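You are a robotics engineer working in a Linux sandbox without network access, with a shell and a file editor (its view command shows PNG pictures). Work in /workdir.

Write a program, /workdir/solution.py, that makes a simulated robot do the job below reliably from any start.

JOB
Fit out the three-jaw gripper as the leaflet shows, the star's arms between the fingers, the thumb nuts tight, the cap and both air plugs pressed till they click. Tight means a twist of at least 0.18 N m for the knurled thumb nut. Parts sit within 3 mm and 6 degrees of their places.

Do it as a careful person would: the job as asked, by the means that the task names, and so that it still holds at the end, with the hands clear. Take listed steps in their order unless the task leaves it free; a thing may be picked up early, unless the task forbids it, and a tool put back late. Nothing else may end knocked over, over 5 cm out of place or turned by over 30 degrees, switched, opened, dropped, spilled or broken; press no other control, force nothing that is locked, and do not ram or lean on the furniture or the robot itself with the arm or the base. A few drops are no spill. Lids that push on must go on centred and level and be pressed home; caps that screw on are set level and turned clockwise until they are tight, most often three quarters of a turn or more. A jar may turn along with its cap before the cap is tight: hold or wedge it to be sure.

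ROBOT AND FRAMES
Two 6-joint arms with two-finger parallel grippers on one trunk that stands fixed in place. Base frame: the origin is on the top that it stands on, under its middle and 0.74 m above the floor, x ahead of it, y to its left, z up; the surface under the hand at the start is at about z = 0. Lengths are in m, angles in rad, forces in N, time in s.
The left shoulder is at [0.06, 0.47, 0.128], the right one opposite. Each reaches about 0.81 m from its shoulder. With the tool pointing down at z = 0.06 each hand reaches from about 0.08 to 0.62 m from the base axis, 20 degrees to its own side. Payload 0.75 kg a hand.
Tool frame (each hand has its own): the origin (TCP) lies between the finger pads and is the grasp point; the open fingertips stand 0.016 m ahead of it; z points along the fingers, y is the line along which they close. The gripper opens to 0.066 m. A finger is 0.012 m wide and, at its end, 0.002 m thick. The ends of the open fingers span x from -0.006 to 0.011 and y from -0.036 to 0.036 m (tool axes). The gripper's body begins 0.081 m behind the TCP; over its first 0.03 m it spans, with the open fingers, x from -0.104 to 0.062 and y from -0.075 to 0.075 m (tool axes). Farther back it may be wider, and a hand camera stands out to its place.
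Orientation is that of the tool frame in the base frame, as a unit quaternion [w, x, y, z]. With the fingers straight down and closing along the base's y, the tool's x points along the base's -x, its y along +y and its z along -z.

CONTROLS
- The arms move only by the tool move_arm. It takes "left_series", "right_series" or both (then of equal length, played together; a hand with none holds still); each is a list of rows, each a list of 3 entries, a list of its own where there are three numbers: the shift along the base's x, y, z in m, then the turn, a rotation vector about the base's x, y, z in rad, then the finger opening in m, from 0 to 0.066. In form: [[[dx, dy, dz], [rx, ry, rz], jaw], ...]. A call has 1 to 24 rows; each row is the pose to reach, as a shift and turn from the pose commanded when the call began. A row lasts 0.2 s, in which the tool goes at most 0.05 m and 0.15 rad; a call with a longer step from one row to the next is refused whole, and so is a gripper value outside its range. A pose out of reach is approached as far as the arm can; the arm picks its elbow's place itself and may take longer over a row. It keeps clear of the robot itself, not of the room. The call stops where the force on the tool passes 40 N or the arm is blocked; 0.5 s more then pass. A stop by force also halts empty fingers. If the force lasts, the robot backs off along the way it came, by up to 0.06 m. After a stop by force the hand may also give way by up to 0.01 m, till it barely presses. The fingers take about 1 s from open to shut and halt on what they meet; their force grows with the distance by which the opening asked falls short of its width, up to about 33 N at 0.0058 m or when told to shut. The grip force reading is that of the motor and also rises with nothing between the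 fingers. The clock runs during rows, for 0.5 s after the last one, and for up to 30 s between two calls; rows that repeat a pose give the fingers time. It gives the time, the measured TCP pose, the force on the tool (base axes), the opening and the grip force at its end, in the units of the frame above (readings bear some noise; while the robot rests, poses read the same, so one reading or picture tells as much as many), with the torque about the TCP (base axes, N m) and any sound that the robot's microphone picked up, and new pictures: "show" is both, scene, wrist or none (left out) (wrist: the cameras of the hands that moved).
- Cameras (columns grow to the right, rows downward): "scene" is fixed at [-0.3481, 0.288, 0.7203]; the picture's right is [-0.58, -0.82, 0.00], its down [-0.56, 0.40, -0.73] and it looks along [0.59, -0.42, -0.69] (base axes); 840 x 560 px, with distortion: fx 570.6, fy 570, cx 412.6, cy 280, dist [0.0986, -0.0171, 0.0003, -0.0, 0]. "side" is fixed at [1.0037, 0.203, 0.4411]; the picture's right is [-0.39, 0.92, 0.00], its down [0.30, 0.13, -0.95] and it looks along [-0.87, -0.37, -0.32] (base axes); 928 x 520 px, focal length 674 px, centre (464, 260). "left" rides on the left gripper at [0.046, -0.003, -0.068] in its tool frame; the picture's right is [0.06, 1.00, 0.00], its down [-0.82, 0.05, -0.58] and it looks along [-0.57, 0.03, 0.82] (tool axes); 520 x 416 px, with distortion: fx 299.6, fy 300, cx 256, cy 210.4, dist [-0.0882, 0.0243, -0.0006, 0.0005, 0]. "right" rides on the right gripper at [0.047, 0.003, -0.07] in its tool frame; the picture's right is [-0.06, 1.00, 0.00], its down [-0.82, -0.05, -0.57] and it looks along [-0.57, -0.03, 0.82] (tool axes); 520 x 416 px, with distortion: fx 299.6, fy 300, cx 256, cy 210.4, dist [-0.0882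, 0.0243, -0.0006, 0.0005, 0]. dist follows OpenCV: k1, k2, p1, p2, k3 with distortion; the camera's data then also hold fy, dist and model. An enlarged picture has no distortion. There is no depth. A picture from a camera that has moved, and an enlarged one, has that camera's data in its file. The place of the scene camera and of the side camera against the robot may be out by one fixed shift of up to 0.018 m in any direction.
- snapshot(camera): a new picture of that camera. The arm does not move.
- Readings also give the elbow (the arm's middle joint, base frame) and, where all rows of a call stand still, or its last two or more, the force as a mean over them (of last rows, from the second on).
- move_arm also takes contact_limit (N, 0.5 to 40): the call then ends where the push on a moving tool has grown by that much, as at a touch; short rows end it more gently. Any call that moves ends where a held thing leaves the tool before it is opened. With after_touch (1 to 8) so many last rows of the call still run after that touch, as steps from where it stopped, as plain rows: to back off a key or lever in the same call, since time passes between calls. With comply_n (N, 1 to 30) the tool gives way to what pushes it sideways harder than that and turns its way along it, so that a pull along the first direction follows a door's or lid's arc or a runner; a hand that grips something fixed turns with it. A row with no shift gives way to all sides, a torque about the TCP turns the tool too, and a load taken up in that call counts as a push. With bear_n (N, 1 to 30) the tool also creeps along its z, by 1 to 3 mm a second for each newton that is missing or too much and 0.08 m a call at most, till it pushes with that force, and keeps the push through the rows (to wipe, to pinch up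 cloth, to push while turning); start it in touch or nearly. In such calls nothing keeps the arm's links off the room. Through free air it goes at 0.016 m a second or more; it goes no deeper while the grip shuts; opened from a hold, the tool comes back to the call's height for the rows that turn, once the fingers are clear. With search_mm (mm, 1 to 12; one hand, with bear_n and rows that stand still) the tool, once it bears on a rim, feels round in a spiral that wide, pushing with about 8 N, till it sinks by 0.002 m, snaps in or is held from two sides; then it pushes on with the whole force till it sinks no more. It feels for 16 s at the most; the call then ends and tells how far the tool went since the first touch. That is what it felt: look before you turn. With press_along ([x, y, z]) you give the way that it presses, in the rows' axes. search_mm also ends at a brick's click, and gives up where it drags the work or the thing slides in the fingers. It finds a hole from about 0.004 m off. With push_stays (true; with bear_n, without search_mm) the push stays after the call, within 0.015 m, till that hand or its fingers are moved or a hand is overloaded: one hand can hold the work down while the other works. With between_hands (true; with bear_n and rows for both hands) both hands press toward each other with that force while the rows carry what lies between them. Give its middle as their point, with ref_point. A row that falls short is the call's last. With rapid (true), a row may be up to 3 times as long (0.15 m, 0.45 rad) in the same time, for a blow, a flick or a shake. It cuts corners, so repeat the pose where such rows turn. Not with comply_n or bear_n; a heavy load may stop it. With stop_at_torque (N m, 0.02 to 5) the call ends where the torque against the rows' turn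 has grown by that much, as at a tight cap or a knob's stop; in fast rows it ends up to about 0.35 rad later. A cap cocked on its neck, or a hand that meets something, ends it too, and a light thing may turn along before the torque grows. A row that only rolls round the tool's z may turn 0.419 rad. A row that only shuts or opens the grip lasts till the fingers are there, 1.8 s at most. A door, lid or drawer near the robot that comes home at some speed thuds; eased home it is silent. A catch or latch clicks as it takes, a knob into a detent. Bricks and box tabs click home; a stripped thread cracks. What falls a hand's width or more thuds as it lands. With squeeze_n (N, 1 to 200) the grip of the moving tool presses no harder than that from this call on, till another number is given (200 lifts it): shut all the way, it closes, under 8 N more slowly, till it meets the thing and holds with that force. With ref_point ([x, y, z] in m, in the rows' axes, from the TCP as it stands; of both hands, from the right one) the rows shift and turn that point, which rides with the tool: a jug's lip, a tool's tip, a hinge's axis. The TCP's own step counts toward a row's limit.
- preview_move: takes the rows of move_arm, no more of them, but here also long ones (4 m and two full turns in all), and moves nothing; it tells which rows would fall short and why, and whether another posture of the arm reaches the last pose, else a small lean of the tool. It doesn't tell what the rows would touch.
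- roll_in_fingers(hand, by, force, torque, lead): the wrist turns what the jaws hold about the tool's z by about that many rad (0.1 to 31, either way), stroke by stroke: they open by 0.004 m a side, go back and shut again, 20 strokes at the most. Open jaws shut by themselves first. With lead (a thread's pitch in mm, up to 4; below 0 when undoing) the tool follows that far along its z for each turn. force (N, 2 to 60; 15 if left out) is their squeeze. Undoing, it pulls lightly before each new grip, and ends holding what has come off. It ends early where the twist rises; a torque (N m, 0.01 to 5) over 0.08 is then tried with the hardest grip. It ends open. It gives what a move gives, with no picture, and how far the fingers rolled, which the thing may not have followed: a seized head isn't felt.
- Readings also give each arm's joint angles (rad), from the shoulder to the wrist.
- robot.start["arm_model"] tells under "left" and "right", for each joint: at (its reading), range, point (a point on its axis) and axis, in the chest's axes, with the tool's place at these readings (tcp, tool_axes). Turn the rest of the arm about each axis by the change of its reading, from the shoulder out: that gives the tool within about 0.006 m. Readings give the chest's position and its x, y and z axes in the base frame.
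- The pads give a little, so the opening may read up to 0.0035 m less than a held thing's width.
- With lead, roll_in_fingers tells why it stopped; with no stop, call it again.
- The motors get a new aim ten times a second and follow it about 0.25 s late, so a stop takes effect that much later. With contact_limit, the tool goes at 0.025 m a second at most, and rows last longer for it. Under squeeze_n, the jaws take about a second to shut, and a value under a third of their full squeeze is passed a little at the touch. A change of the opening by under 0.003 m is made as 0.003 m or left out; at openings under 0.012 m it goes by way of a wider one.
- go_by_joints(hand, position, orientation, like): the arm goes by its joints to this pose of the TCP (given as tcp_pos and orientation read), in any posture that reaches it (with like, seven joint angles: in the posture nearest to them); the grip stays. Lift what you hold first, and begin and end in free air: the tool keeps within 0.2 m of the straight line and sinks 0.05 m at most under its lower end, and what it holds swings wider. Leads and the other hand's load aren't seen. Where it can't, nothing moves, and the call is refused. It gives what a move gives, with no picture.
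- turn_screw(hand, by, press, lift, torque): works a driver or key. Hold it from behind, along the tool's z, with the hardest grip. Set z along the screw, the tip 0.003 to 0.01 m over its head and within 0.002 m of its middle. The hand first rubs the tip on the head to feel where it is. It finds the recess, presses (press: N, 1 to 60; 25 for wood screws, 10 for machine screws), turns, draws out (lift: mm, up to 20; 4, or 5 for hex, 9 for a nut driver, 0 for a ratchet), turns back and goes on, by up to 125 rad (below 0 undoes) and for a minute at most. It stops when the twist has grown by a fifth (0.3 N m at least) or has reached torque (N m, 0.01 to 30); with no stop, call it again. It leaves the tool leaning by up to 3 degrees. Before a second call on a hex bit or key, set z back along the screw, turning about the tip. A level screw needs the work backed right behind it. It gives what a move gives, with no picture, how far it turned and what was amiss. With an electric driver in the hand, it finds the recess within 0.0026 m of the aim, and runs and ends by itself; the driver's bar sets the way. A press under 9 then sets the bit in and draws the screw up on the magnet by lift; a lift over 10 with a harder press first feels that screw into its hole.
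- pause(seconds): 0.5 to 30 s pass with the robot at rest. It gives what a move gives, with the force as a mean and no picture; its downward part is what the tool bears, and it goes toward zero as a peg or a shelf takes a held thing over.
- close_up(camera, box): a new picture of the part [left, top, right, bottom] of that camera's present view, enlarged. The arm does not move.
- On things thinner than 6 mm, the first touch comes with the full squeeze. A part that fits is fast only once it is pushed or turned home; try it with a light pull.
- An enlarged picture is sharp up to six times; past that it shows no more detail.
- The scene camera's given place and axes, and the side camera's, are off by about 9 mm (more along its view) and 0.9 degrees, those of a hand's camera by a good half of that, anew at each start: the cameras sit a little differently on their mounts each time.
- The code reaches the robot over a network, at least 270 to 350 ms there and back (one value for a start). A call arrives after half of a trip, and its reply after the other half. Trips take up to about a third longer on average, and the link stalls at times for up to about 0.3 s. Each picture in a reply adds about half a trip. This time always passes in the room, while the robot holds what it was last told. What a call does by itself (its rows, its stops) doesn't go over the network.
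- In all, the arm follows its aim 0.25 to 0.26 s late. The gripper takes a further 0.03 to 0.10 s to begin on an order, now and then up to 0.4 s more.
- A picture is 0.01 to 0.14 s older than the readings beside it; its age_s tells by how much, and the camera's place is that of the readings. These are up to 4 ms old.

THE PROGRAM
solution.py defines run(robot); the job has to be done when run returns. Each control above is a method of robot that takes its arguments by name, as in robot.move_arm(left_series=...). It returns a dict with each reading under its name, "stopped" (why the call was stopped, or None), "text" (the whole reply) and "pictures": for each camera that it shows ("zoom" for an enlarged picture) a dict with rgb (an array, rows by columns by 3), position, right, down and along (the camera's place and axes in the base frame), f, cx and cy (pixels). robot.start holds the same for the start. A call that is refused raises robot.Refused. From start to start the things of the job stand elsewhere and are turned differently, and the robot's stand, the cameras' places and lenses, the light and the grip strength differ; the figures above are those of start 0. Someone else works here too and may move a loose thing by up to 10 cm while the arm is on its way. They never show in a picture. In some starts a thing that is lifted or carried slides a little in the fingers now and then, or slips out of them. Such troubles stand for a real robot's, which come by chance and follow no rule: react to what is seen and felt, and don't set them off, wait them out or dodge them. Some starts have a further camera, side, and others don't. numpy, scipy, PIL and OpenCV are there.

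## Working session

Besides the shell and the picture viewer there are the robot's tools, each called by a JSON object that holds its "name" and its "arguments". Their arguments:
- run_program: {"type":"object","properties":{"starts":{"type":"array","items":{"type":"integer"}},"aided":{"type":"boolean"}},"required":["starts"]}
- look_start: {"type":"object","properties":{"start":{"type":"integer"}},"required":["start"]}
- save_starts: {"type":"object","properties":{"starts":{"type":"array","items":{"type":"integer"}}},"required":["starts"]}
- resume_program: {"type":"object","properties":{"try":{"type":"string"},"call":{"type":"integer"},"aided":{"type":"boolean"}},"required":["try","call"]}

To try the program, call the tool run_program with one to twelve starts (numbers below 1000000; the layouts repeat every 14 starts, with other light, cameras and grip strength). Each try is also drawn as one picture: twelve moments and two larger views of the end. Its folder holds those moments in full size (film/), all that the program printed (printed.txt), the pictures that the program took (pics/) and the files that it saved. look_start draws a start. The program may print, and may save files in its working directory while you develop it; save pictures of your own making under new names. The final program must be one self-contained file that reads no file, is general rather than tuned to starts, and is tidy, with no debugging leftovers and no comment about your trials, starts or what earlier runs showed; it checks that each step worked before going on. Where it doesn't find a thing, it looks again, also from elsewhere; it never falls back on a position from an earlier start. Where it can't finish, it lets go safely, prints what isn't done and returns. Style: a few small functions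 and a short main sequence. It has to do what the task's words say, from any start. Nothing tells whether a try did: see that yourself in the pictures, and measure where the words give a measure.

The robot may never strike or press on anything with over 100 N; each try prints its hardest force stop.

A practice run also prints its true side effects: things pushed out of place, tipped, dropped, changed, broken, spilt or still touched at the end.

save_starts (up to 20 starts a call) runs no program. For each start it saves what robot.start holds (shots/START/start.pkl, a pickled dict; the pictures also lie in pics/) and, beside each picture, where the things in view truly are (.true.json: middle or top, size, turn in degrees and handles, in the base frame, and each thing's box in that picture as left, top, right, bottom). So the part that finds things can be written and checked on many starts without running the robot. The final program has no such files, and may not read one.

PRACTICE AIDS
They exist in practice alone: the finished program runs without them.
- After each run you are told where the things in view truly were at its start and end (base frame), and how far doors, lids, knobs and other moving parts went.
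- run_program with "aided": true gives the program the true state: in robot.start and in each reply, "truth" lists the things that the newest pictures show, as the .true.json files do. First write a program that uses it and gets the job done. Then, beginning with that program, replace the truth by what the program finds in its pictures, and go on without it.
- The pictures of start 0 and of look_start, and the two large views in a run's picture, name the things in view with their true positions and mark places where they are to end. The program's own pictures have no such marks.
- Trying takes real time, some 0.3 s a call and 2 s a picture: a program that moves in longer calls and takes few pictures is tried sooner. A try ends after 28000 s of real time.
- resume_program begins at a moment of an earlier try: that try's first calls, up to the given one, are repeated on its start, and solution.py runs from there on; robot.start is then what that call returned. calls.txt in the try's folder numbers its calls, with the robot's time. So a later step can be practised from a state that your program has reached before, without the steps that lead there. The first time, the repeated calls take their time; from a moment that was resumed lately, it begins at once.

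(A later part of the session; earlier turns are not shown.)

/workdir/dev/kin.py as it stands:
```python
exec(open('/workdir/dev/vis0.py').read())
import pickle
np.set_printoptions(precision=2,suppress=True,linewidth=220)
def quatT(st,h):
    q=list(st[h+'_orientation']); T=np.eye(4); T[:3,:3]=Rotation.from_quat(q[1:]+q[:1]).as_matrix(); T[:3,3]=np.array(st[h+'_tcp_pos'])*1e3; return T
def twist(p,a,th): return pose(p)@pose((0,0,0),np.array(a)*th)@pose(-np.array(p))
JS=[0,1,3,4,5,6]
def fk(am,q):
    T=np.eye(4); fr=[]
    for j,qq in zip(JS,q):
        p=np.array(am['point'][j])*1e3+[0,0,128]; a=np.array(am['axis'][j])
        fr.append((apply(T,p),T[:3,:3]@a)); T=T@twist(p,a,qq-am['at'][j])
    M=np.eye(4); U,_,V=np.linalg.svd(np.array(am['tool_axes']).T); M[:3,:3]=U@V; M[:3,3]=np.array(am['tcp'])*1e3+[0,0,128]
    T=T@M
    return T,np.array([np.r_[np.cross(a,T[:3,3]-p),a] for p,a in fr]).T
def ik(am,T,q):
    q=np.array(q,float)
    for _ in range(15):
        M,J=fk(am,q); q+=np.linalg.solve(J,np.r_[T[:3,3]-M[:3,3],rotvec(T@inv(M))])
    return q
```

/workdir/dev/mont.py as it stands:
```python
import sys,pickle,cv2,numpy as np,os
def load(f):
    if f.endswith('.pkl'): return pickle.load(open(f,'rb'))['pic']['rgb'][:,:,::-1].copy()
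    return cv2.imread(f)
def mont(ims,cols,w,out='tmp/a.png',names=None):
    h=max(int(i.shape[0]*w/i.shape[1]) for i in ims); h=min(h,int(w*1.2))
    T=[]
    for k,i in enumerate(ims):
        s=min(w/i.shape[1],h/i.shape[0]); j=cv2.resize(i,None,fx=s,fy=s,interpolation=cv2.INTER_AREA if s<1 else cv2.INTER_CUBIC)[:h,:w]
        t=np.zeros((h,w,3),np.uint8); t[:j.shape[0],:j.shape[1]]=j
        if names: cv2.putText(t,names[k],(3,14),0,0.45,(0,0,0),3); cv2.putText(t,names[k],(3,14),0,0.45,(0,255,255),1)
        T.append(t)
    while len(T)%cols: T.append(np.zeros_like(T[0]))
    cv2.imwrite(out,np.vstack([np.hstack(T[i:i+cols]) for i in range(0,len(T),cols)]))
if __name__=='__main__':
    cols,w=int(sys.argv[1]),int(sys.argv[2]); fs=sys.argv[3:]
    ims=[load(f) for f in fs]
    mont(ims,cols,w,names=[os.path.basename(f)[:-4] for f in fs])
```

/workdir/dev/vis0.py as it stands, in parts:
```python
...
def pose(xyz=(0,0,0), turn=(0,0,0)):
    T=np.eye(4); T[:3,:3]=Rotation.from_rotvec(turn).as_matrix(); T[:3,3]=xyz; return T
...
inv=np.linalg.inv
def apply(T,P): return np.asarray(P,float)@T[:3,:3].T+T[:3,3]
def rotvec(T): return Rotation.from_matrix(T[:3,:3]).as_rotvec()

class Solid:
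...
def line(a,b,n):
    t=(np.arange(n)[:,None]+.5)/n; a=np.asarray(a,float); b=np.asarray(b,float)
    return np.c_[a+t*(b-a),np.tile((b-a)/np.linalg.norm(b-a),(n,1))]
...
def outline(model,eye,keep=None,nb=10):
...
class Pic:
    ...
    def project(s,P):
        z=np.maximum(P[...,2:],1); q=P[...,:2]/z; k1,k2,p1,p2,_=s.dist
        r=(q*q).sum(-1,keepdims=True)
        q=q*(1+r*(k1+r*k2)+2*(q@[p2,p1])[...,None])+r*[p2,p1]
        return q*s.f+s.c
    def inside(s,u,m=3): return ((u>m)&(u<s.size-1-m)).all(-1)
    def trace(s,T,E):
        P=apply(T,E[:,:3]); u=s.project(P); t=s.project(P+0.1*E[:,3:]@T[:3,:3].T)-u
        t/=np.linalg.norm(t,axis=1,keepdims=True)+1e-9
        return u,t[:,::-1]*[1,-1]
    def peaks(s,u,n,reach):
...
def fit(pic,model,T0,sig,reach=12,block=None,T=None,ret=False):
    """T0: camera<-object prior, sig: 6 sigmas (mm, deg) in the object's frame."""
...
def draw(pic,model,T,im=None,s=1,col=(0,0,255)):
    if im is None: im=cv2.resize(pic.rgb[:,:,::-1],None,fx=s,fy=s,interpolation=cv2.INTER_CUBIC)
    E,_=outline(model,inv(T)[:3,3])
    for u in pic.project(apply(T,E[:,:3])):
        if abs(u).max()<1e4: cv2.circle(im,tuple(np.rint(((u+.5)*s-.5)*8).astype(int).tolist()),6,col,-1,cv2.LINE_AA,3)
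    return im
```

{"name": "run_program", "arguments": {"starts": [4,13,3]}}

```text
start 4: the program ran to its end; ended at 72 s after 53 calls; force stops 0; side effects: none; picture: runs/006_start4/film.png
truly, at the start (base frame, m): green spring middle [0.327, 0.326, 0.013], turned -147.0 degrees; pusher star middle [0.101, -0.13, 0.006], turned 66.0 degrees; gripper finger middle [0.278, -0.057, 0.015], turned -160.0 degrees; gripper finger middle [0.221, -0.121, 0.015], turned 54.0 degrees; gripper finger middle [0.273, -0.265, 0.015], turned -169.0 degrees; red cap middle [0.306, 0.23, 0.019], turned -170.0 degrees; knurled thumb nut middle [0.261, 0.166, 0.027], turned -170.0 degrees; knurled thumb nut middle [0.251, 0.22, 0.027], turned -170.0 degrees; knurled thumb nut middle [0.242, 0.275, 0.027], turned -170.0 degrees; blue air plug middle [0.018, 0.261, 0.027], turned 166.0 degrees; blue air plug middle [0.03, 0.309, 0.027], turned 166.0 degrees; parts board middle [0.279, 0.225, 0.01], turned 100.0 degrees; plug holder middle [0.024, 0.285, 0.013], turned 76.0 degrees
truly, at the end (base frame, m): green spring middle [0.327, 0.326, 0.013], turned -147.0 degrees; pusher star middle [0.101, -0.13, 0.006], turned 66.0 degrees; gripper finger middle [0.278, -0.057, 0.015], turned -160.0 degrees; gripper finger middle [0.221, -0.121, 0.015], turned 54.0 degrees; gripper finger middle [0.273, -0.265, 0.015], turned -169.0 degrees; red cap middle [0.306, 0.23, 0.019], turned -170.0 degrees; knurled thumb nut middle [0.261, 0.166, 0.027], turned -170.0 degrees; knurled thumb nut middle [0.251, 0.22, 0.027], turned -170.0 degrees; knurled thumb nut middle [0.242, 0.275, 0.027], turned -170.0 degrees; blue air plug middle [0.018, 0.261, 0.027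], turned 166.0 degrees; blue air plug middle [0.03, 0.309, 0.027], turned 166.0 degrees; parts board middle [0.279, 0.225, 0.01], turned 100.0 degrees; plug holder middle [0.024, 0.285, 0.013], turned 76.0 degrees; leaflet middle [-0.194, 0.165, 0.133], turned 82.0 degrees

start 13: the program ran to its end; ended at 78 s after 53 calls; force stops 0; side effects: none; picture: runs/006_start13/film.png
truly, at the start (base frame, m): green spring middle [0.254, 0.206, 0.009], turned 92.0 degrees; pusher star middle [0.157, -0.19, 0.006], turned 140.0 degrees; gripper finger middle [0.287, -0.145, 0.015], turned 57.0 degrees; gripper finger middle [0.265, -0.213, 0.015], turned 175.0 degrees; gripper finger middle [0.283, -0.269, 0.015], turned -167.0 degrees; red cap middle [0.201, 0.22, 0.019], turned -97.0 degrees; knurled thumb nut middle [0.124, 0.153, 0.027], turned 177.0 degrees; knurled thumb nut middle [0.126, 0.208, 0.027], turned 177.0 degrees; knurled thumb nut middle [0.148, 0.263, 0.027], turned 141.0 degrees; blue air plug middle [0.007, 0.155, 0.027], turned 170.0 degrees; blue air plug middle [0.016, 0.204, 0.027], turned 170.0 degrees; parts board middle [0.154, 0.207, 0.01], turned 87.0 degrees
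truly, at the end (base frame, m): green spring middle [0.254, 0.206, 0.009], turned 92.0 degrees; pusher star middle [0.157, -0.19, 0.006], turned 140.0 degrees; gripper finger middle [0.287, -0.145, 0.015], turned 57.0 degrees; gripper finger middle [0.265, -0.213, 0.015], turned 175.0 degrees; gripper finger middle [0.283, -0.269, 0.015], turned -167.0 degrees; red cap middle [0.201, 0.22, 0.019], turned -97.0 degrees; knurled thumb nut middle [0.124, 0.153, 0.027], turned 177.0 degrees; knurled thumb nut middle [0.126, 0.208, 0.027], turned 177.0 degrees; knurled thumb nut middle [0.148, 0.263, 0.027], turned 141.0 degrees; blue air plug middle [0.007, 0.155, 0.027], turned 170.0 degrees; blue air plug middle [0.016, 0.204, 0.027], turned 170.0 degrees; parts board middle [0.154, 0.207, 0.01], turned 87.0 degrees; plug holder middle [0.011, 0.18, 0.013], turned 80.0 degrees; leaflet middle [-0.187, 0.109, 0.133], turned 83.0 degrees

start 3: the program ran to its end; ended at 76 s after 53 calls; force stops 0; side effects: none; picture: runs/006_start3/film.png
truly, at the start (base frame, m): green spring middle [0.071, 0.285, 0.009], turned -165.0 degrees; pusher star middle [0.013, -0.252, 0.006], turned 123.0 degrees; gripper finger middle [0.056, -0.143, 0.015], turned -176.0 degrees; gripper finger middle [0.186, -0.203, 0.015], turned -167.0 degrees; gripper finger middle [0.196, -0.33, 0.015], turned -162.0 degrees; red cap middle [0.299, 0.15, 0.019], turned -171.0 degrees; knurled thumb nut middle [0.256, 0.114, 0.027], turned 174.0 degrees; knurled thumb nut middle [0.262, 0.169, 0.027], turned 174.0 degrees; knurled thumb nut middle [0.269, 0.224, 0.027], turned 174.0 degrees; blue air plug middle [0.166, 0.234, 0.027], turned -157.0 degrees; blue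 air plug middle [0.147, 0.28, 0.027], turned -157.0 degrees; parts board middle [0.29, 0.166, 0.01], turned 84.0 degrees; plug holder middle [0.157, 0.257, 0.013], turned 113.0 degrees
truly, at the end (base frame, m): green spring middle [0.071, 0.285, 0.009], turned -165.0 degrees; pusher star middle [0.013, -0.252, 0.006], turned 123.0 degrees; gripper finger middle [0.056, -0.143, 0.015], turned -176.0 degrees; gripper finger middle [0.186, -0.203, 0.015], turned -167.0 degrees; gripper finger middle [0.196, -0.33, 0.015], turned -162.0 degrees; red cap middle [0.299, 0.15, 0.019], turned -171.0 degrees; knurled thumb nut middle [0.256, 0.114, 0.027], turned 174.0 degrees; knurled thumb nut middle [0.262, 0.169, 0.027], turned 174.0 degrees; knurled thumb nut middle [0.269, 0.224, 0.027], turned 174.0 degrees; blue air plug middle [0.166, 0.234, 0.027], turned -157.0 degrees; blue air plug middle [0.147, 0.28, 0.027], turned -157.0 degrees; parts board middle [0.29, 0.166, 0.01], turned 84.0 degrees; plug holder middle [0.157, 0.257, 0.013], turned 113.0 degrees; leaflet middle [-0.207, -0.006, 0.133], turned 98.0 degrees
```

```bash
cd /workdir; ls -d --full-time runs/00[678]*/out.txt -l; grep -v go runs/006*/out.txt | tr -s ' '; R=$(ls -d runs/006*); python3 dev/mont.py 3 560 $R/left{66,40,20}_zoom.pkl $R/left{66,40,20}_left.pkl
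```

```text
-rw-r--r-- 1 agent agent 2848 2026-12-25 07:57:18.320789170 +0000 runs/006_start13/out.txt
-rw-r--r-- 1 agent agent 2898 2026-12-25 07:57:12.220351591 +0000 runs/006_start3/out.txt
-rw-r--r-- 1 agent agent 2939 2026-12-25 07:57:07.252351410 +0000 runs/006_start4/out.txt
runs/006_start13/out.txt:hold [ 0.5 1.8 -1.5] [1.246, 0.286, 0.0, 1.319, 0.0, 1.538, -0.051] [-2.3, 9.9, -3.0]
runs/006_start13/out.txt:hold [ 0.4 1.6 -1.3] [1.246, 0.286, 0.0, 1.319, 0.0, 1.538, -0.051] [-2.3, 7.6, -1.8]
runs/006_start13/out.txt:hold [ 0.4 1.4 -1.2] [1.246, 0.288, 0.0, 1.318, 0.0, 1.538, -0.051] [-2.3, 8.6, -3.4]
runs/006_start13/out.txt:hold [ 0.4 1.3 -1.2] [1.246, 0.288, 0.0, 1.318, 0.0, 1.539, -0.051] [-2.1, 7.5, -3.1]
runs/006_start13/out.txt:hold [ 0.5 1.1 -1.2] [1.248, 0.288, 0.0, 1.318, 0.0, 1.539, -0.051] [-2.0, 7.3, -2.6]
runs/006_start13/out.txt:hold [ 0.5 1. -1.2] [1.248, 0.288, 0.0, 1.316, 0.0, 1.539, -0.051] [-1.3, 5.3, -2.8]
runs/006_start13/out.txt:hold10 [ 0.4 0.7 -1.1] [1.248, 0.29, 0.0, 1.316, 0.0, 1.539, -0.051] [-1.8, 5.1, -1.1]
runs/006_start13/out.txt:hold10 [ 0.4 0.6 -1.2] [1.248, 0.29, 0.0, 1.314, 0.0, 1.539, -0.051] [-1.4, 5.1, -1.8]
runs/006_start13/out.txt:hold10 [ 0.2 0.6 -1.2] [1.248, 0.29, 0.0, 1.314, 0.0, 1.539, -0.051] [-0.4, 3.8, -0.4]
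runs/006_start13/out.txt:hold10 [ 0.2 0.5 -1.3] [1.248, 0.291, 0.0, 1.314, 0.0, 1.541, -0.051] [-0.2, 3.1, -0.3]
runs/006_start13/out.txt:pause [ 0.2 0.4 -1.5] [1.248, 0.291, 0.0, 1.312, 0.0, 1.541, -0.052] [-0.4, 3.6, 0.0]
runs/006_start13/out.txt:pause [ 0.2 0.4 -1.7] [1.248, 0.291, 0.0, 1.312, 0.0, 1.541, -0.052] [-0.4, 3.0, -0.6]
runs/006_start13/out.txt:pause [ 0.2 0.4 -2. ] [1.248, 0.291, 0.0, 1.312, 0.0, 1.541, -0.052] [-0.9, 1.4, 1.3]
runs/006_start13/out.txt:pause [ 0.1 0.4 -2.2] [1.248, 0.293, 0.0, 1.312, 0.0, 1.541, -0.052] [-0.9, 1.7, 0.6]
runs/006_start13/out.txt:tiny [ 0.1 0.4 -2.1] [1.248, 0.293, 0.0, 1.312, 0.0, 1.541, -0.052] [0.1, 1.7, 0.5]
runs/006_start13/out.txt:tiny [ 0.1 0.4 -2.1] [1.248, 0.293, 0.0, 1.312, 0.0, 1.541, -0.052] [-0.6, 2.5, -0.7]
runs/006_start13/out.txt:tiny [ 0.1 0.4 -2. ] [1.248, 0.293, 0.0, 1.312, 0.0, 1.541, -0.052] [-0.3, 1.1, 0.9]
runs/006_start13/out.txt:tiny [ 0.2 0.4 -2. ] [1.248, 0.293, 0.0, 1.312, 0.0, 1.541, -0.052] [-0.9, 1.7, 0.4]
runs/006_start13/out.txt:tiny [ 0.1 0.3 -2. ] [1.25, 0.293, 0.0, 1.312, 0.0, 1.541, -0.052] [-0.4, 1.4, 0.6]
runs/006_start13/out.txt:tiny [ 0.2 0.1 -2. ] [1.25, 0.293, 0.0, 1.312, 0.0, 1.541, -0.052] [0.1, 0.8, 1.0]
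runs/006_start13/out.txt:tiny [ 0.2 0.1 -2. ] [1.25, 0.293, 0.0, 1.312, 0.0, 1.541, -0.052] [-0.5, 1.5, 0.3]
runs/006_start13/out.txt:tiny [ 0.1 0. -2. ] [1.25, 0.293, 0.0, 1.312, 0.0, 1.541, -0.052] [-0.1, 1.9, 0.2]
runs/006_start13/out.txt:3mm+hold [ 0. -0.4 -1.6] [1.25, 0.295, 0.0, 1.321, 0.0, 1.529, -0.052] [1.4, -4.2, 3.5]
runs/006_start13/out.txt:3mm+hold [ 0.3 -0.1 -1.3] [1.25, 0.295, 0.0, 1.33, 0.0, 1.52, -0.052] [1.6, -3.3, 3.5]
runs/006_start13/out.txt:3mm+hold [ 0.2 0. -0.8] [1.25, 0.295, 0.0, 1.339, 0.0, 1.513, -0.052] [1.7, -2.7, 3.2]
runs/006_start13/out.txt:3mm+hold [ 0.4 -0.5 -0.2] [1.25, 0.295, 0.0, 1.346, 0.0, 1.501, -0.052] [1.7, -2.6, 3.6]
runs/006_start13/out.txt:3mm+hold [ 0.2 -0.2 -0.2] [1.25, 0.295, 0.0, 1.356, 0.0, 1.492, -0.052] [0.7, -1.8, 3.0]
runs/006_start13/out.txt:3mm+hold [-0.1 -0.1 0.1] [1.25, 0.295, 0.0, 1.365, 0.0, 1.484, -0.052] [1.0, -3.3, 2.7]
runs/006_start13/out.txt:3mm+hold [ 0.1 -0.4 0.7] [1.25, 0.295, 0.0, 1.372, 0.0, 1.473, -0.052] [0.3, -3.2, 3.7]
runs/006_start13/out.txt:3mm+hold [ 0. -0.2 0.7] [1.25, 0.297, 0.0, 1.381, 0.0, 1.464, -0.052] [0.2, -1.6, 3.4]
runs/006_start3/out.txt:hold [-0.4 1.8 -2. ] [1.248, 0.283, 0.0, 1.328, 0.002, 1.531, -0.045] [-2.7, 7.9, -2.3]
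runs/006_start3/out.txt:hold [-0.4 1.7 -1.9] [1.248, 0.283, 0.0, 1.326, 0.002, 1.531, -0.045] [-1.9, 7.2, -2.0]
runs/006_start3/out.txt:hold [-0.3 1.5 -1.8] [1.248, 0.283, 0.0, 1.326, 0.002, 1.531, -0.045] [-2.5, 6.5, -1.9]
runs/006_start3/out.txt:hold [-0.3 1.3 -1.8] [1.248, 0.283, 0.0, 1.326, 0.002, 1.531, -0.045] [-1.5, 5.3, -1.3]
runs/006_start3/out.txt:hold [-0.5 1.1 -1.7] [1.248, 0.283, 0.0, 1.325, 0.002, 1.531, -0.045] [-1.5, 5.3, -1.9]
runs/006_start3/out.txt:hold [-0.5 1. -1.6] [1.248, 0.284, 0.0, 1.325, 0.002, 1.531, -0.045] [-2.0, 5.3, -0.6]
runs/006_start3/out.txt:hold10 [-0.5 0.7 -1.6] [1.248, 0.284, 0.0, 1.323, 0.002, 1.531, -0.045] [-0.5, 4.2, -1.4]
runs/006_start3/out.txt:hold10 [-0.3 0.7 -1.6] [1.248, 0.284, 0.0, 1.323, 0.002, 1.531, -0.045] [-1.3, 2.3, -0.8]
runs/006_start3/out.txt:hold10 [-0.3 0.5 -1.7] [1.248, 0.286, 0.0, 1.323, 0.002, 1.531, -0.045] [-0.5, 3.0, -0.8]
runs/006_start3/out.txt:hold10 [-0.3 0.4 -1.8] [1.25, 0.286, 0.0, 1.323, 0.002, 1.531, -0.045] [-0.8, 3.2, -0.2]
runs/006_start3/out.txt:pause [-0.3 0.3 -1.9] [1.25, 0.286, 0.0, 1.321, 0.002, 1.531, -0.045] [-1.0, 1.9, 0.4]
runs/006_start3/out.txt:pause [-0.3 0.2 -2.1] [1.25, 0.286, 0.0, 1.321, 0.002, 1.531, -0.045] [-0.3, 2.5, -0.3]
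runs/006_start3/out.txt:pause [-0.4 0.1 -2.3] [1.25, 0.288, 0.0, 1.321, 0.002, 1.531, -0.045] [-0.7, 2.4, -0.1]
runs/006_start3/out.txt:pause [-0.4 0. -2.5] [1.25, 0.288, 0.0, 1.321, 0.002, 1.531, -0.045] [-0.3, 2.1, 0.6]
runs/006_start3/out.txt:tiny [-0.4 0. -2.4] [1.25, 0.288, 0.0, 1.321, 0.002, 1.531, -0.045] [-0.7, 0.4, -0.9]
runs/006_start3/out.txt:tiny [-0.4 0. -2.4] [1.25, 0.288, 0.0, 1.321, 0.002, 1.531, -0.045] [-1.2, 0.8, 0.2]
runs/006_start3/out.txt:tiny [-0.4 0. -2.3] [1.25, 0.288, 0.0, 1.321, 0.002, 1.531, -0.045] [-0.8, 1.5, 0.6]
runs/006_start3/out.txt:tiny [-0.4 0. -2.3] [1.25, 0.288, 0.0, 1.321, 0.002, 1.531, -0.047] [0.3, -0.5, 1.5]
runs/006_start3/out.txt:tiny [-0.3 0. -2.3] [1.25, 0.288, 0.0, 1.321, 0.002, 1.529, -0.047] [-0.6, 0.4, 0.7]
runs/006_start3/out.txt:tiny [-0.4 0. -2.2] [1.25, 0.288, 0.0, 1.321, 0.002, 1.529, -0.047] [0.1, 0.5, 1.1]
runs/006_start3/out.txt:tiny [-0.4 0. -2.1] [1.25, 0.288, 0.0, 1.321, 0.002, 1.529, -0.047] [-0.8, 4.1, -1.2]
runs/006_start3/out.txt:tiny [-0.4 -0.1 -2. ] [1.25, 0.288, 0.0, 1.321, 0.002, 1.529, -0.047] [-1.0, 3.8, -1.5]
runs/006_start3/out.txt:3mm+hold [-0.1 -0.6 -0.8] [1.25, 0.29, 0.0, 1.326, 0.002, 1.52, -0.047] [1.5, -4.0, 3.1]
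runs/006_start3/out.txt:3mm+hold [ 0.1 -0.8 -0.4] [1.25, 0.29, 0.0, 1.335, 0.002, 1.51, -0.047] [1.5, -3.6, 4.2]
runs/006_start3/out.txt:3mm+hold [ 0.4 -1. 1. ] [1.25, 0.29, 0.0, 1.34, 0.002, 1.503, -0.047] [1.3, -3.2, 4.7]
runs/006_start3/out.txt:3mm+hold [ 0.1 -1.1 1.1] [1.25, 0.29, 0.0, 1.349, 0.002, 1.494, -0.047] [0.7, -4.1, 3.6]
runs/006_start3/out.txt:3mm+hold [ 0. -0.8 1.1] [1.25, 0.29, 0.0, 1.36, 0.002, 1.484, -0.047] [1.7, -4.2, 4.2]
runs/006_start3/out.txt:3mm+hold [ 0. -0.7 1.1] [1.248, 0.29, 0.0, 1.37, 0.002, 1.475, -0.047] [0.2, -2.6, 3.2]
runs/006_start3/out.txt:3mm+hold [ 0.1 -0.3 1.8] [1.248, 0.29, 0.0, 1.377, 0.002, 1.466, -0.047] [1.0, -3.1, 4.1]
runs/006_start3/out.txt:3mm+hold [ 0.2 -0.2 1.4] [1.248, 0.29, 0.0, 1.389, 0.002, 1.454, -0.047] [0.1, -3.5, 3.6]
runs/006_start4/out.txt:hold [ 1.3 3.2 -4.6] [1.243, 0.276, 0.0, 1.347, 0.003, 1.511, -0.052] [-3.6, 11.7, -4.5]
runs/006_start4/out.txt:hold [ 1.3 3. -4.4] [1.243, 0.276, 0.0, 1.346, 0.003, 1.511, -0.052] [-3.7, 10.5, -5.1]
runs/006_start4/out.txt:hold [ 1.3 2.8 -4.3] [1.243, 0.276, 0.0, 1.346, 0.003, 1.511, -0.052] [-3.0, 9.4, -3.6]
runs/006_start4/out.txt:hold [ 1.3 2.7 -4.2] [1.243, 0.276, 0.0, 1.344, 0.003, 1.513, -0.052] [-1.6, 8.3, -3.4]
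runs/006_start4/out.txt:hold [ 1.2 2.7 -4.2] [1.243, 0.276, 0.0, 1.344, 0.003, 1.513, -0.052] [-1.8, 8.9, -2.2]
runs/006_start4/out.txt:hold [ 1.2 2.6 -4.1] [1.243, 0.276, 0.0, 1.342, 0.003, 1.513, -0.052] [-2.1, 7.6, -3.1]
runs/006_start4/out.txt:hold10 [ 1.1 2.3 -4. ] [1.244, 0.278, 0.0, 1.342, 0.003, 1.513, -0.052] [-2.9, 6.0, -1.5]
runs/006_start4/out.txt:hold10 [ 1.2 1.8 -3.8] [1.244, 0.278, 0.0, 1.34, 0.002, 1.513, -0.052] [-2.2, 6.8, -1.1]
runs/006_start4/out.txt:hold10 [ 1.2 1.6 -3.9] [1.244, 0.279, 0.0, 1.339, 0.002, 1.515, -0.052] [-1.5, 4.7, -1.3]
runs/006_start4/out.txt:hold10 [ 1.2 1.5 -4.1] [1.244, 0.279, 0.0, 1.339, 0.002, 1.515, -0.052] [-1.3, 4.0, -0.8]
runs/006_start4/out.txt:pause [ 1.1 1.4 -4.2] [1.244, 0.281, 0.0, 1.339, 0.002, 1.515, -0.052] [-0.4, 3.5, -0.6]
runs/006_start4/out.txt:pause [ 1. 1.5 -4.6] [1.244, 0.281, 0.0, 1.339, 0.002, 1.515, -0.052] [-0.8, 3.2, -0.5]
runs/006_start4/out.txt:pause [ 1. 1.4 -4.8] [1.244, 0.281, 0.0, 1.339, 0.002, 1.515, -0.052] [-0.4, 2.7, -0.3]
runs/006_start4/out.txt:pause [ 0.9 1.4 -5. ] [1.244, 0.283, 0.0, 1.339, 0.002, 1.515, -0.052] [-1.1, 2.8, 0.3]
runs/006_start4/out.txt:tiny [ 0.9 1.4 -4.9] [1.244, 0.283, 0.0, 1.339, 0.002, 1.515, -0.052] [-2.8, 7.5, -3.0]
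runs/006_start4/out.txt:tiny [ 0.9 1.3 -4.7] [1.244, 0.283, 0.0, 1.337, 0.002, 1.517, -0.052] [-1.4, 6.0, -3.6]
runs/006_start4/out.txt:tiny [ 0.8 1.2 -4.6] [1.246, 0.283, 0.0, 1.337, 0.002, 1.517, -0.052] [-0.1, 2.3, 0.2]
runs/006_start4/out.txt:tiny [ 0.7 1.2 -4.5] [1.246, 0.283, 0.0, 1.337, 0.002, 1.517, -0.052] [-0.3, 2.6, -1.5]
runs/006_start4/out.txt:tiny [ 0.6 1.3 -4.4] [1.246, 0.283, 0.0, 1.337, 0.002, 1.517, -0.052] [-0.5, 2.9, -2.2]
runs/006_start4/out.txt:tiny [ 0.6 1.3 -4.3] [1.246, 0.283, 0.0, 1.337, 0.002, 1.518, -0.052] [-1.1, 3.6, -2.2]
runs/006_start4/out.txt:tiny [ 0.5 1.3 -4.2] [1.246, 0.283, 0.0, 1.337, 0.002, 1.518, -0.052] [-1.2, 2.8, -2.0]
runs/006_start4/out.txt:tiny [ 0.2 1.2 -4.2] [1.246, 0.283, 0.0, 1.335, 0.002, 1.518, -0.052] [2.2, -5.0, 3.2]
runs/006_start4/out.txt:3mm+hold [ 0. 2.4 -4.4] [1.246, 0.283, 0.0, 1.347, 0.002, 1.511, -0.052] [2.6, -6.5, 4.0]
runs/006_start4/out.txt:3mm+hold [-0.1 1.8 -3.9] [1.246, 0.283, 0.0, 1.354, 0.002, 1.501, -0.052] [1.9, -6.9, 3.9]
runs/006_start4/out.txt:3mm+hold [-0.1 1.3 -2.6] [1.246, 0.283, 0.0, 1.361, 0.002, 1.494, -0.052] [2.8, -5.4, 3.1]
runs/006_start4/out.txt:3mm+hold [-0.5 2.6 -4.3] [1.248, 0.284, 0.0, 1.375, 0.002, 1.482, -0.052] [1.6, -5.6, 4.3]
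runs/006_start4/out.txt:3mm+hold [-0.4 1.7 -1.7] [1.248, 0.284, 0.0, 1.377, 0.002, 1.475, -0.052] [2.5, -4.9, 4.1]
runs/006_start4/out.txt:3mm+hold [-0.3 1.9 -2.2] [1.248, 0.284, 0.0, 1.389, 0.002, 1.463, -0.052] [1.6, -4.5, 3.9]
runs/006_start4/out.txt:3mm+hold [-0.3 1.8 -1.4] [1.248, 0.284, 0.0, 1.396, 0.002, 1.456, -0.052] [2.0, -4.8, 4.0]
runs/006_start4/out.txt:3mm+hold [-0.1 1.3 -0.1] [1.248, 0.284, 0.0, 1.4, 0.002, 1.447, -0.052] [2.2, -3.4, 3.8]Traceback (most recent call last):
  File "/workdir/dev/mont.py", line 18, in <module>
    mont(ims,cols,w,names=[os.path.basename(f)[:-4] for f in fs])
    ~~~~^^^^^^^^^^^^^^^^^^^^^^^^^^^^^^^^^^^^^^^^^^^^^^^^^^^^^^^^^
  File "/workdir/dev/mont.py", line 6, in mont
    h=max(int(i.shape[0]*w/i.shape[1]) for i in ims); h=min(h,int(w*1.2))
  File "/workdir/dev/mont.py", line 6, in <genexpr>
    h=max(int(i.shape[0]*w/i.shape[1]) for i in ims); h=min(h,int(w*1.2))
              ^^^^^^^
AttributeError: 'NoneType' object has no attribute 'shape'
```

View /workdir/tmp/a.png

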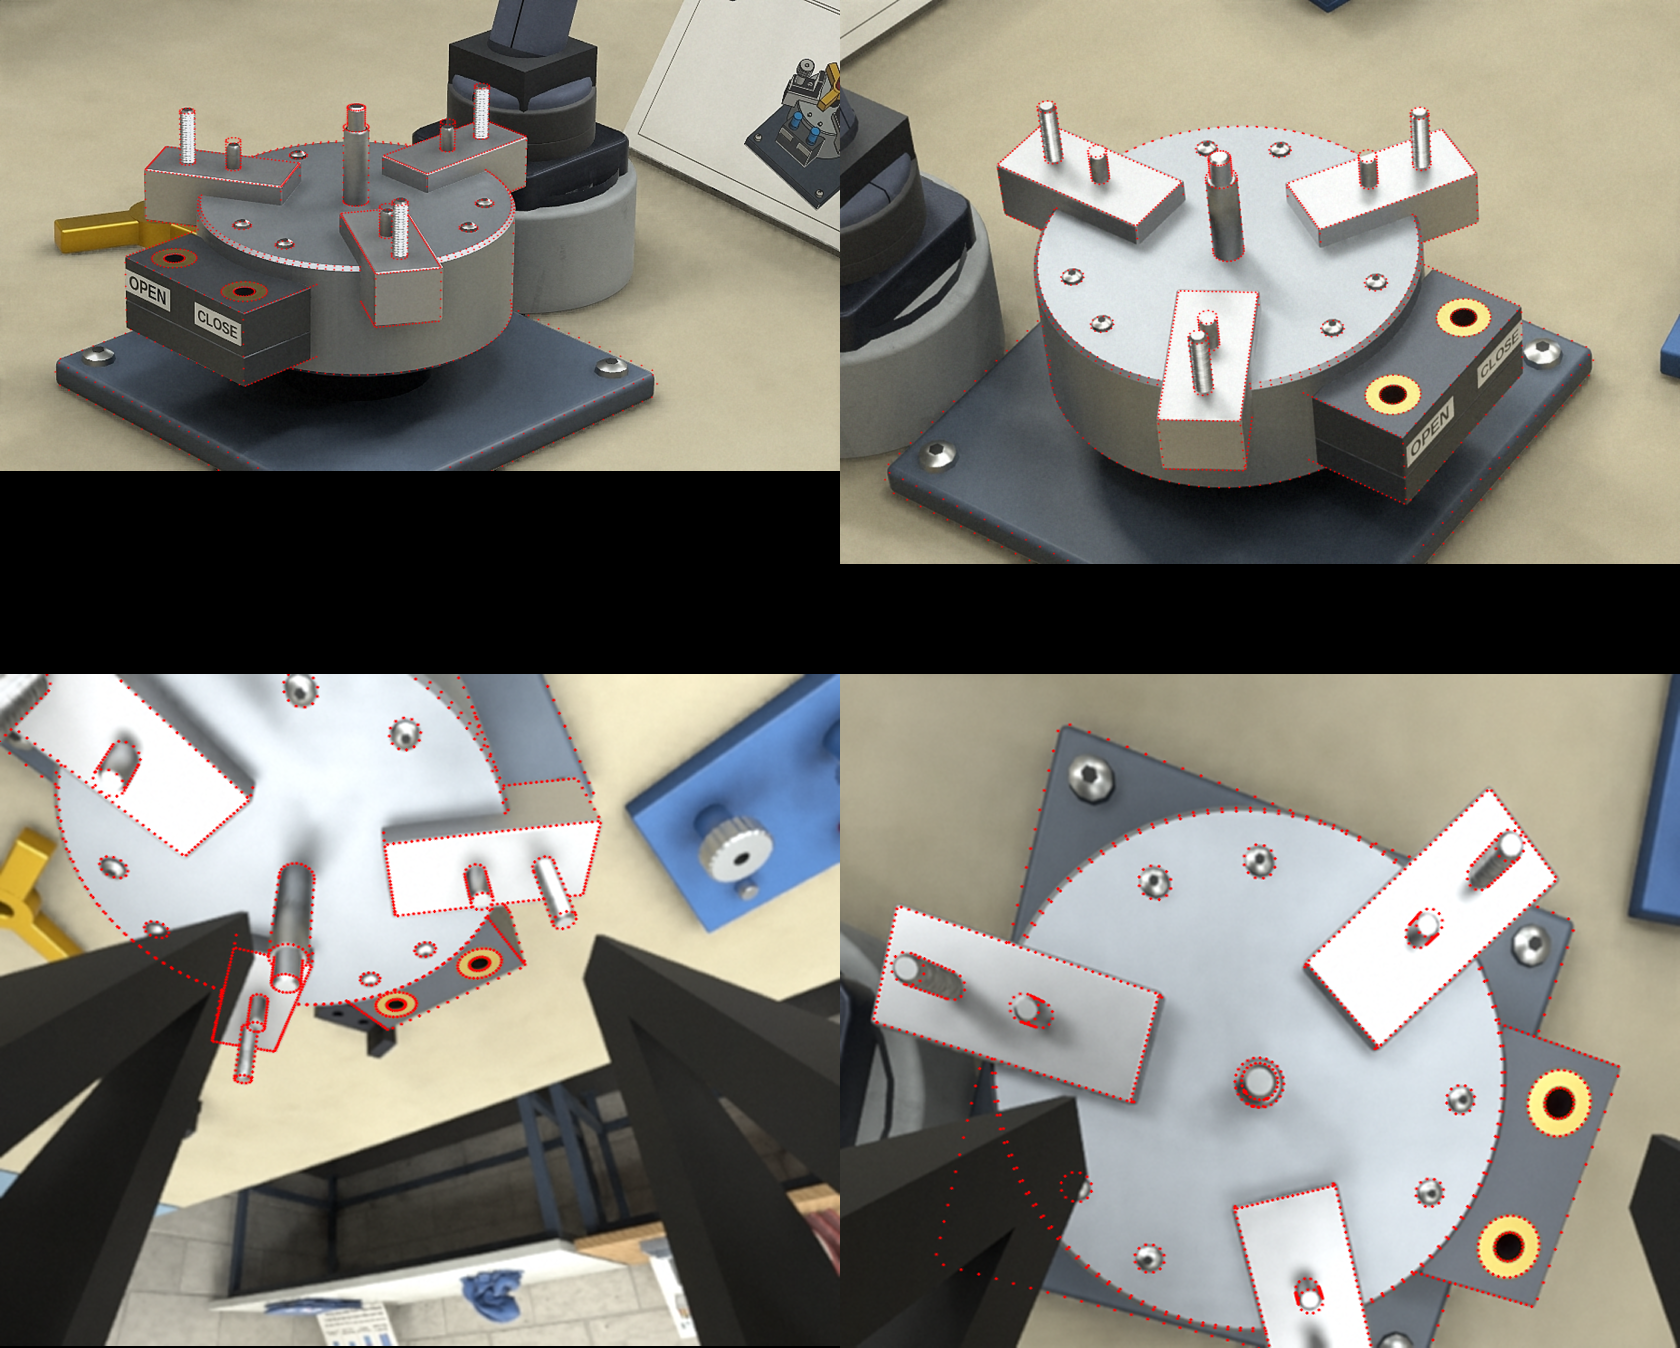

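```bash
cd /workdir
R=runs/006_start4; python3 dev/mont.py 3 520 $R/left{66,40,20}_zoom.pkl $R/left{66,40,20}_left.pkl; python3 - <<'E'
import cv2,numpy as np
a=cv2.imread('/workdir/tmp/a.png'); cv2.imwrite('/workdir/tmp/a.png',(255*(a/255)**0.6).astype(np.uint8))
E
```

```text
(no output)
```

View /workdir/tmp/a.png

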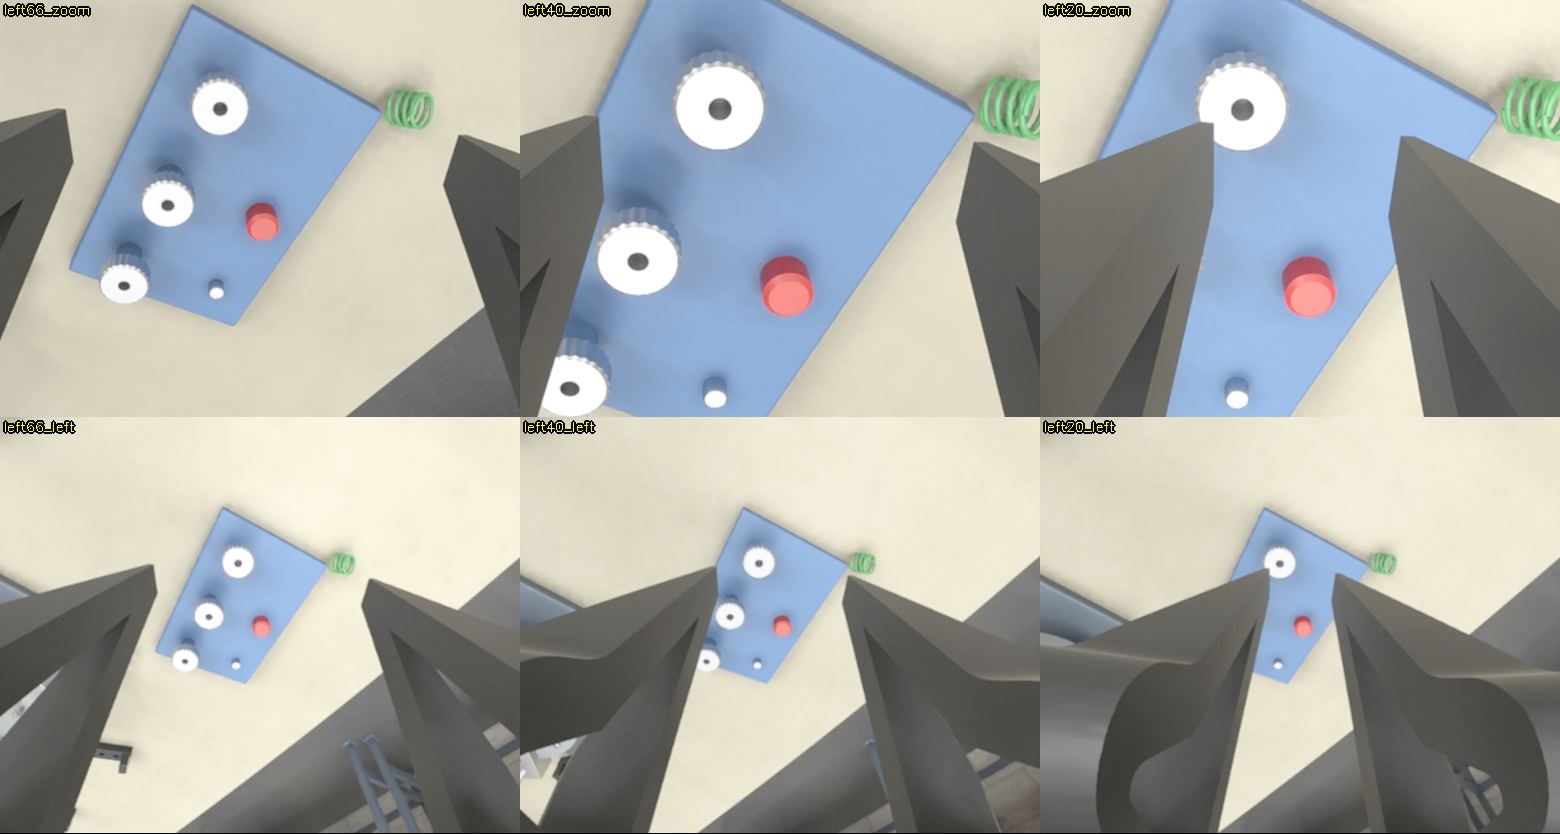

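```bash
cd /workdir; cat > dev/t5.py <<'E'
exec(open('dev/kin.py').read())
import sys; sys.path.insert(0,'dev'); from mont import mont
from scipy.optimize import least_squares
def tips(g,gap):
    E=[]
    for s in(1,-1):
        y=gap/2+g['e']; L=25
        a=(g['x1'],s*y,16); b=(g['x0'],s*y,16); c=(g['x1'],s*(y+g['th']),16)
        b2=(g['x0']-g['k2']*L,s*(y+g['m']*L),16-L); c2=(g['x1']+g['k1']*L,s*(y+g['th']+g['k3']*L),16-L)
        E+=[line(a,b,20),line(a,c,6),line(b,b2,30),line(c,c2,30)]
    return [Solid((),E)]
G=dict(x1=6,x0=-5,e=0,th=2.3,k1=.25,k2=.15,k3=.25,m=0.02)
D=[]
for st in(4,13,3):
    for h in('left','right'):
        L=[pickle.load(open(f'runs/006_start{st}/{h}{g}_zoom.pkl','rb')) for g in(66,40,20)]
        ps=[Pic(l['pic']) for l in L]; gaps=[l['state'][h+'_finger_gap']*1e3 for l in L]
        T=inv(ps[0].T)@quatT(L[0]['state'],h); D.append(dict(ps=ps,gaps=gaps,T0=T,T=T,name=(st,h)))
keys=[k for k in G if k!='x1']
for d in D:
    d['T']=max((fit(d['ps'][0],tips(G,d['gaps'][0]),d['T0'],[5,5,5,.3,.3,.3],reach=20,T=d['T0']@pose((x,y,0))) for x in(-5,0,5) for y in(-5,0,5)),key=lambda r:r[1])[0]
for reach in(20,12,8,5,3,3):
    obs=[]
    for d in D:
        for p,gap in zip(d['ps'],d['gaps']):
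            E=outline(tips(G,gap),np.zeros(3))[0]; u,n=p.trace(d['T'],E); at,st=p.peaks(u,n,reach); w=st*np.exp(-.5*(at/reach*1.5)**2); j=w.argmax(1); i=np.arange(len(u))
            obs.append((u+n*at[i,j][:,None],n,w[i,j]*p.inside(u)*(st[i,j]>.4)))
    def r(x):
        g={**G,**dict(zip(keys,x[36:]))}; o=[]; k=0
        for i,d in enumerate(D):
            T=d['T0']@pose(x[6*i:6*i+3],x[6*i+3:6*i+6]); o+=[x[6*i+3:6*i+6]/.008,x[6*i:6*i+3]/30]
            for p,gap in zip(d['ps'],d['gaps']):
                q,n,w=obs[k]; k+=1; o.append(((p.project(apply(T,np.concatenate(tips(g,gap)[0].edges)[:,:3]))-q)*n).sum(1)*w)
        return np.concatenate(o)
    x0=np.r_[np.concatenate([np.r_[(inv(d['T0'])@d['T'])[:3,3],rotvec(inv(d['T0'])@d['T'])] for d in D]),[G[k] for k in keys]]
    s=least_squares(r,x0,loss='soft_l1',f_scale=.5,x_scale='jac',max_nfev=12); G.update(zip(keys,s.x[36:]))
    for i,d in enumerate(D): d['T']=d['T0']@pose(s.x[6*i:6*i+3],s.x[6*i+3:6*i+6])
print({k:round(float(v),3) for k,v in G.items()},s.fun.std())
for i,d in enumerate(D): print(d['name'],s.x[6*i:6*i+3],np.degrees(s.x[6*i+3:6*i+6]),'cam in tool',inv(d['T'])[:3,3],inv(d['T0'])[:3,3],d['gaps'])
mont([draw(p,tips(G,g),D[1]['T']) for p,g in zip(D[1]['ps'],D[1]['gaps'])],3,420)
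# roll axis from chuck views
res=pickle.load(open('tmp/chuckposes2.pkl','rb'))
for d in D[:2]:
    h=d['name'][1]; O=[]
    for f,T,_ in res:
        if h not in f: continue
        l=pickle.load(open(f,'rb')); st=l['state']; am=st['arm_model'][h]; T=T.copy(); T[:3,3]*=0.993
        O.append((ik(am,Pic(l['pic']).T@d['T0'],np.array(st[h+'_joint angles'])[JS]),T))
    def r(x):
        C=pose(x[:3],(0,0,x[3])); o=[]
        for q,T in O:
            e=inv(C)@fk(am,q+np.r_[0,x[10:15]])[0]@pose(x[4:7],x[7:10])@inv(d['T'])@T
            o+=[apply(e,(0,0,100))-(0,0,100),np.degrees(rotvec(e))]
        return np.r_[np.concatenate(o),x[9]*100]
    s=least_squares(r,np.r_[130,31,np.zeros(13)],x_scale='jac'); print(h,s.x[:3],'tipframe in tool',s.x[4:7],np.degrees(s.x[7:]),s.fun.std())
E
python3 dev/t5.py
```

```text
{'x1': 6.0, 'x0': -4.007, 'e': -0.118, 'th': 1.607, 'k1': 0.173, 'k2': 0.356, 'k3': 0.504, 'm': 0.1} 0.3531056392272318
(4, 'left') [ 2.75  1.44 -2.05] [0.   0.3  0.67] cam in tool [ 43.87  -4.59 -67.36] [ 46.32  -2.64 -69.64] [66.10000000000001, 40.0, 20.0]
(4, 'right') [ 5.89 -4.51 -3.33] [-0.12  0.87 -0.34] cam in tool [ 42.45   8.28 -65.59] [ 47.39   3.39 -69.58] [66.10000000000001, 40.0, 20.0]
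(13, 'left') [ 1.   -3.8   2.07] [ 3.81 -1.2   0.81] cam in tool [ 43.41  -5.36 -71.09] [ 45.93  -3.83 -68.27] [66.0, 39.9, 20.1]
(13, 'right') [ 1.3   1.31 -2.12] [-0.2  -0.53 -0.33] cam in tool [ 45.01   3.23 -68.17] [ 46.95   4.03 -69.88] [66.0, 39.9, 20.1]
(3, 'left') [ 1.8  -2.44  6.04] [ 0.45  0.06 -0.1 ] cam in tool [ 44.84  -0.39 -75.3 ] [ 46.57  -2.32 -69.32] [65.9, 40.0, 20.0]
(3, 'right') [ 5.9   1.05 -1.61] [0.09 0.23 0.23] cam in tool [ 43.1    1.78 -67.82] [ 48.72   3.1  -69.61] [65.9, 40.0, 20.0]
left [141.98  47.19   0.98] tipframe in tool [ 1.4   0.02 -0.03] [ 0.19  0.17 -0.   -0.17  0.47 -5.95  1.57 -0.63] 0.1856639091869233
right [116.61  42.92  -6.99] tipframe in tool [3.3  0.44 3.49] [-0.39 -0.21  0.    0.14  0.43  2.62  2.21  0.36] 0.4099929502575263
```

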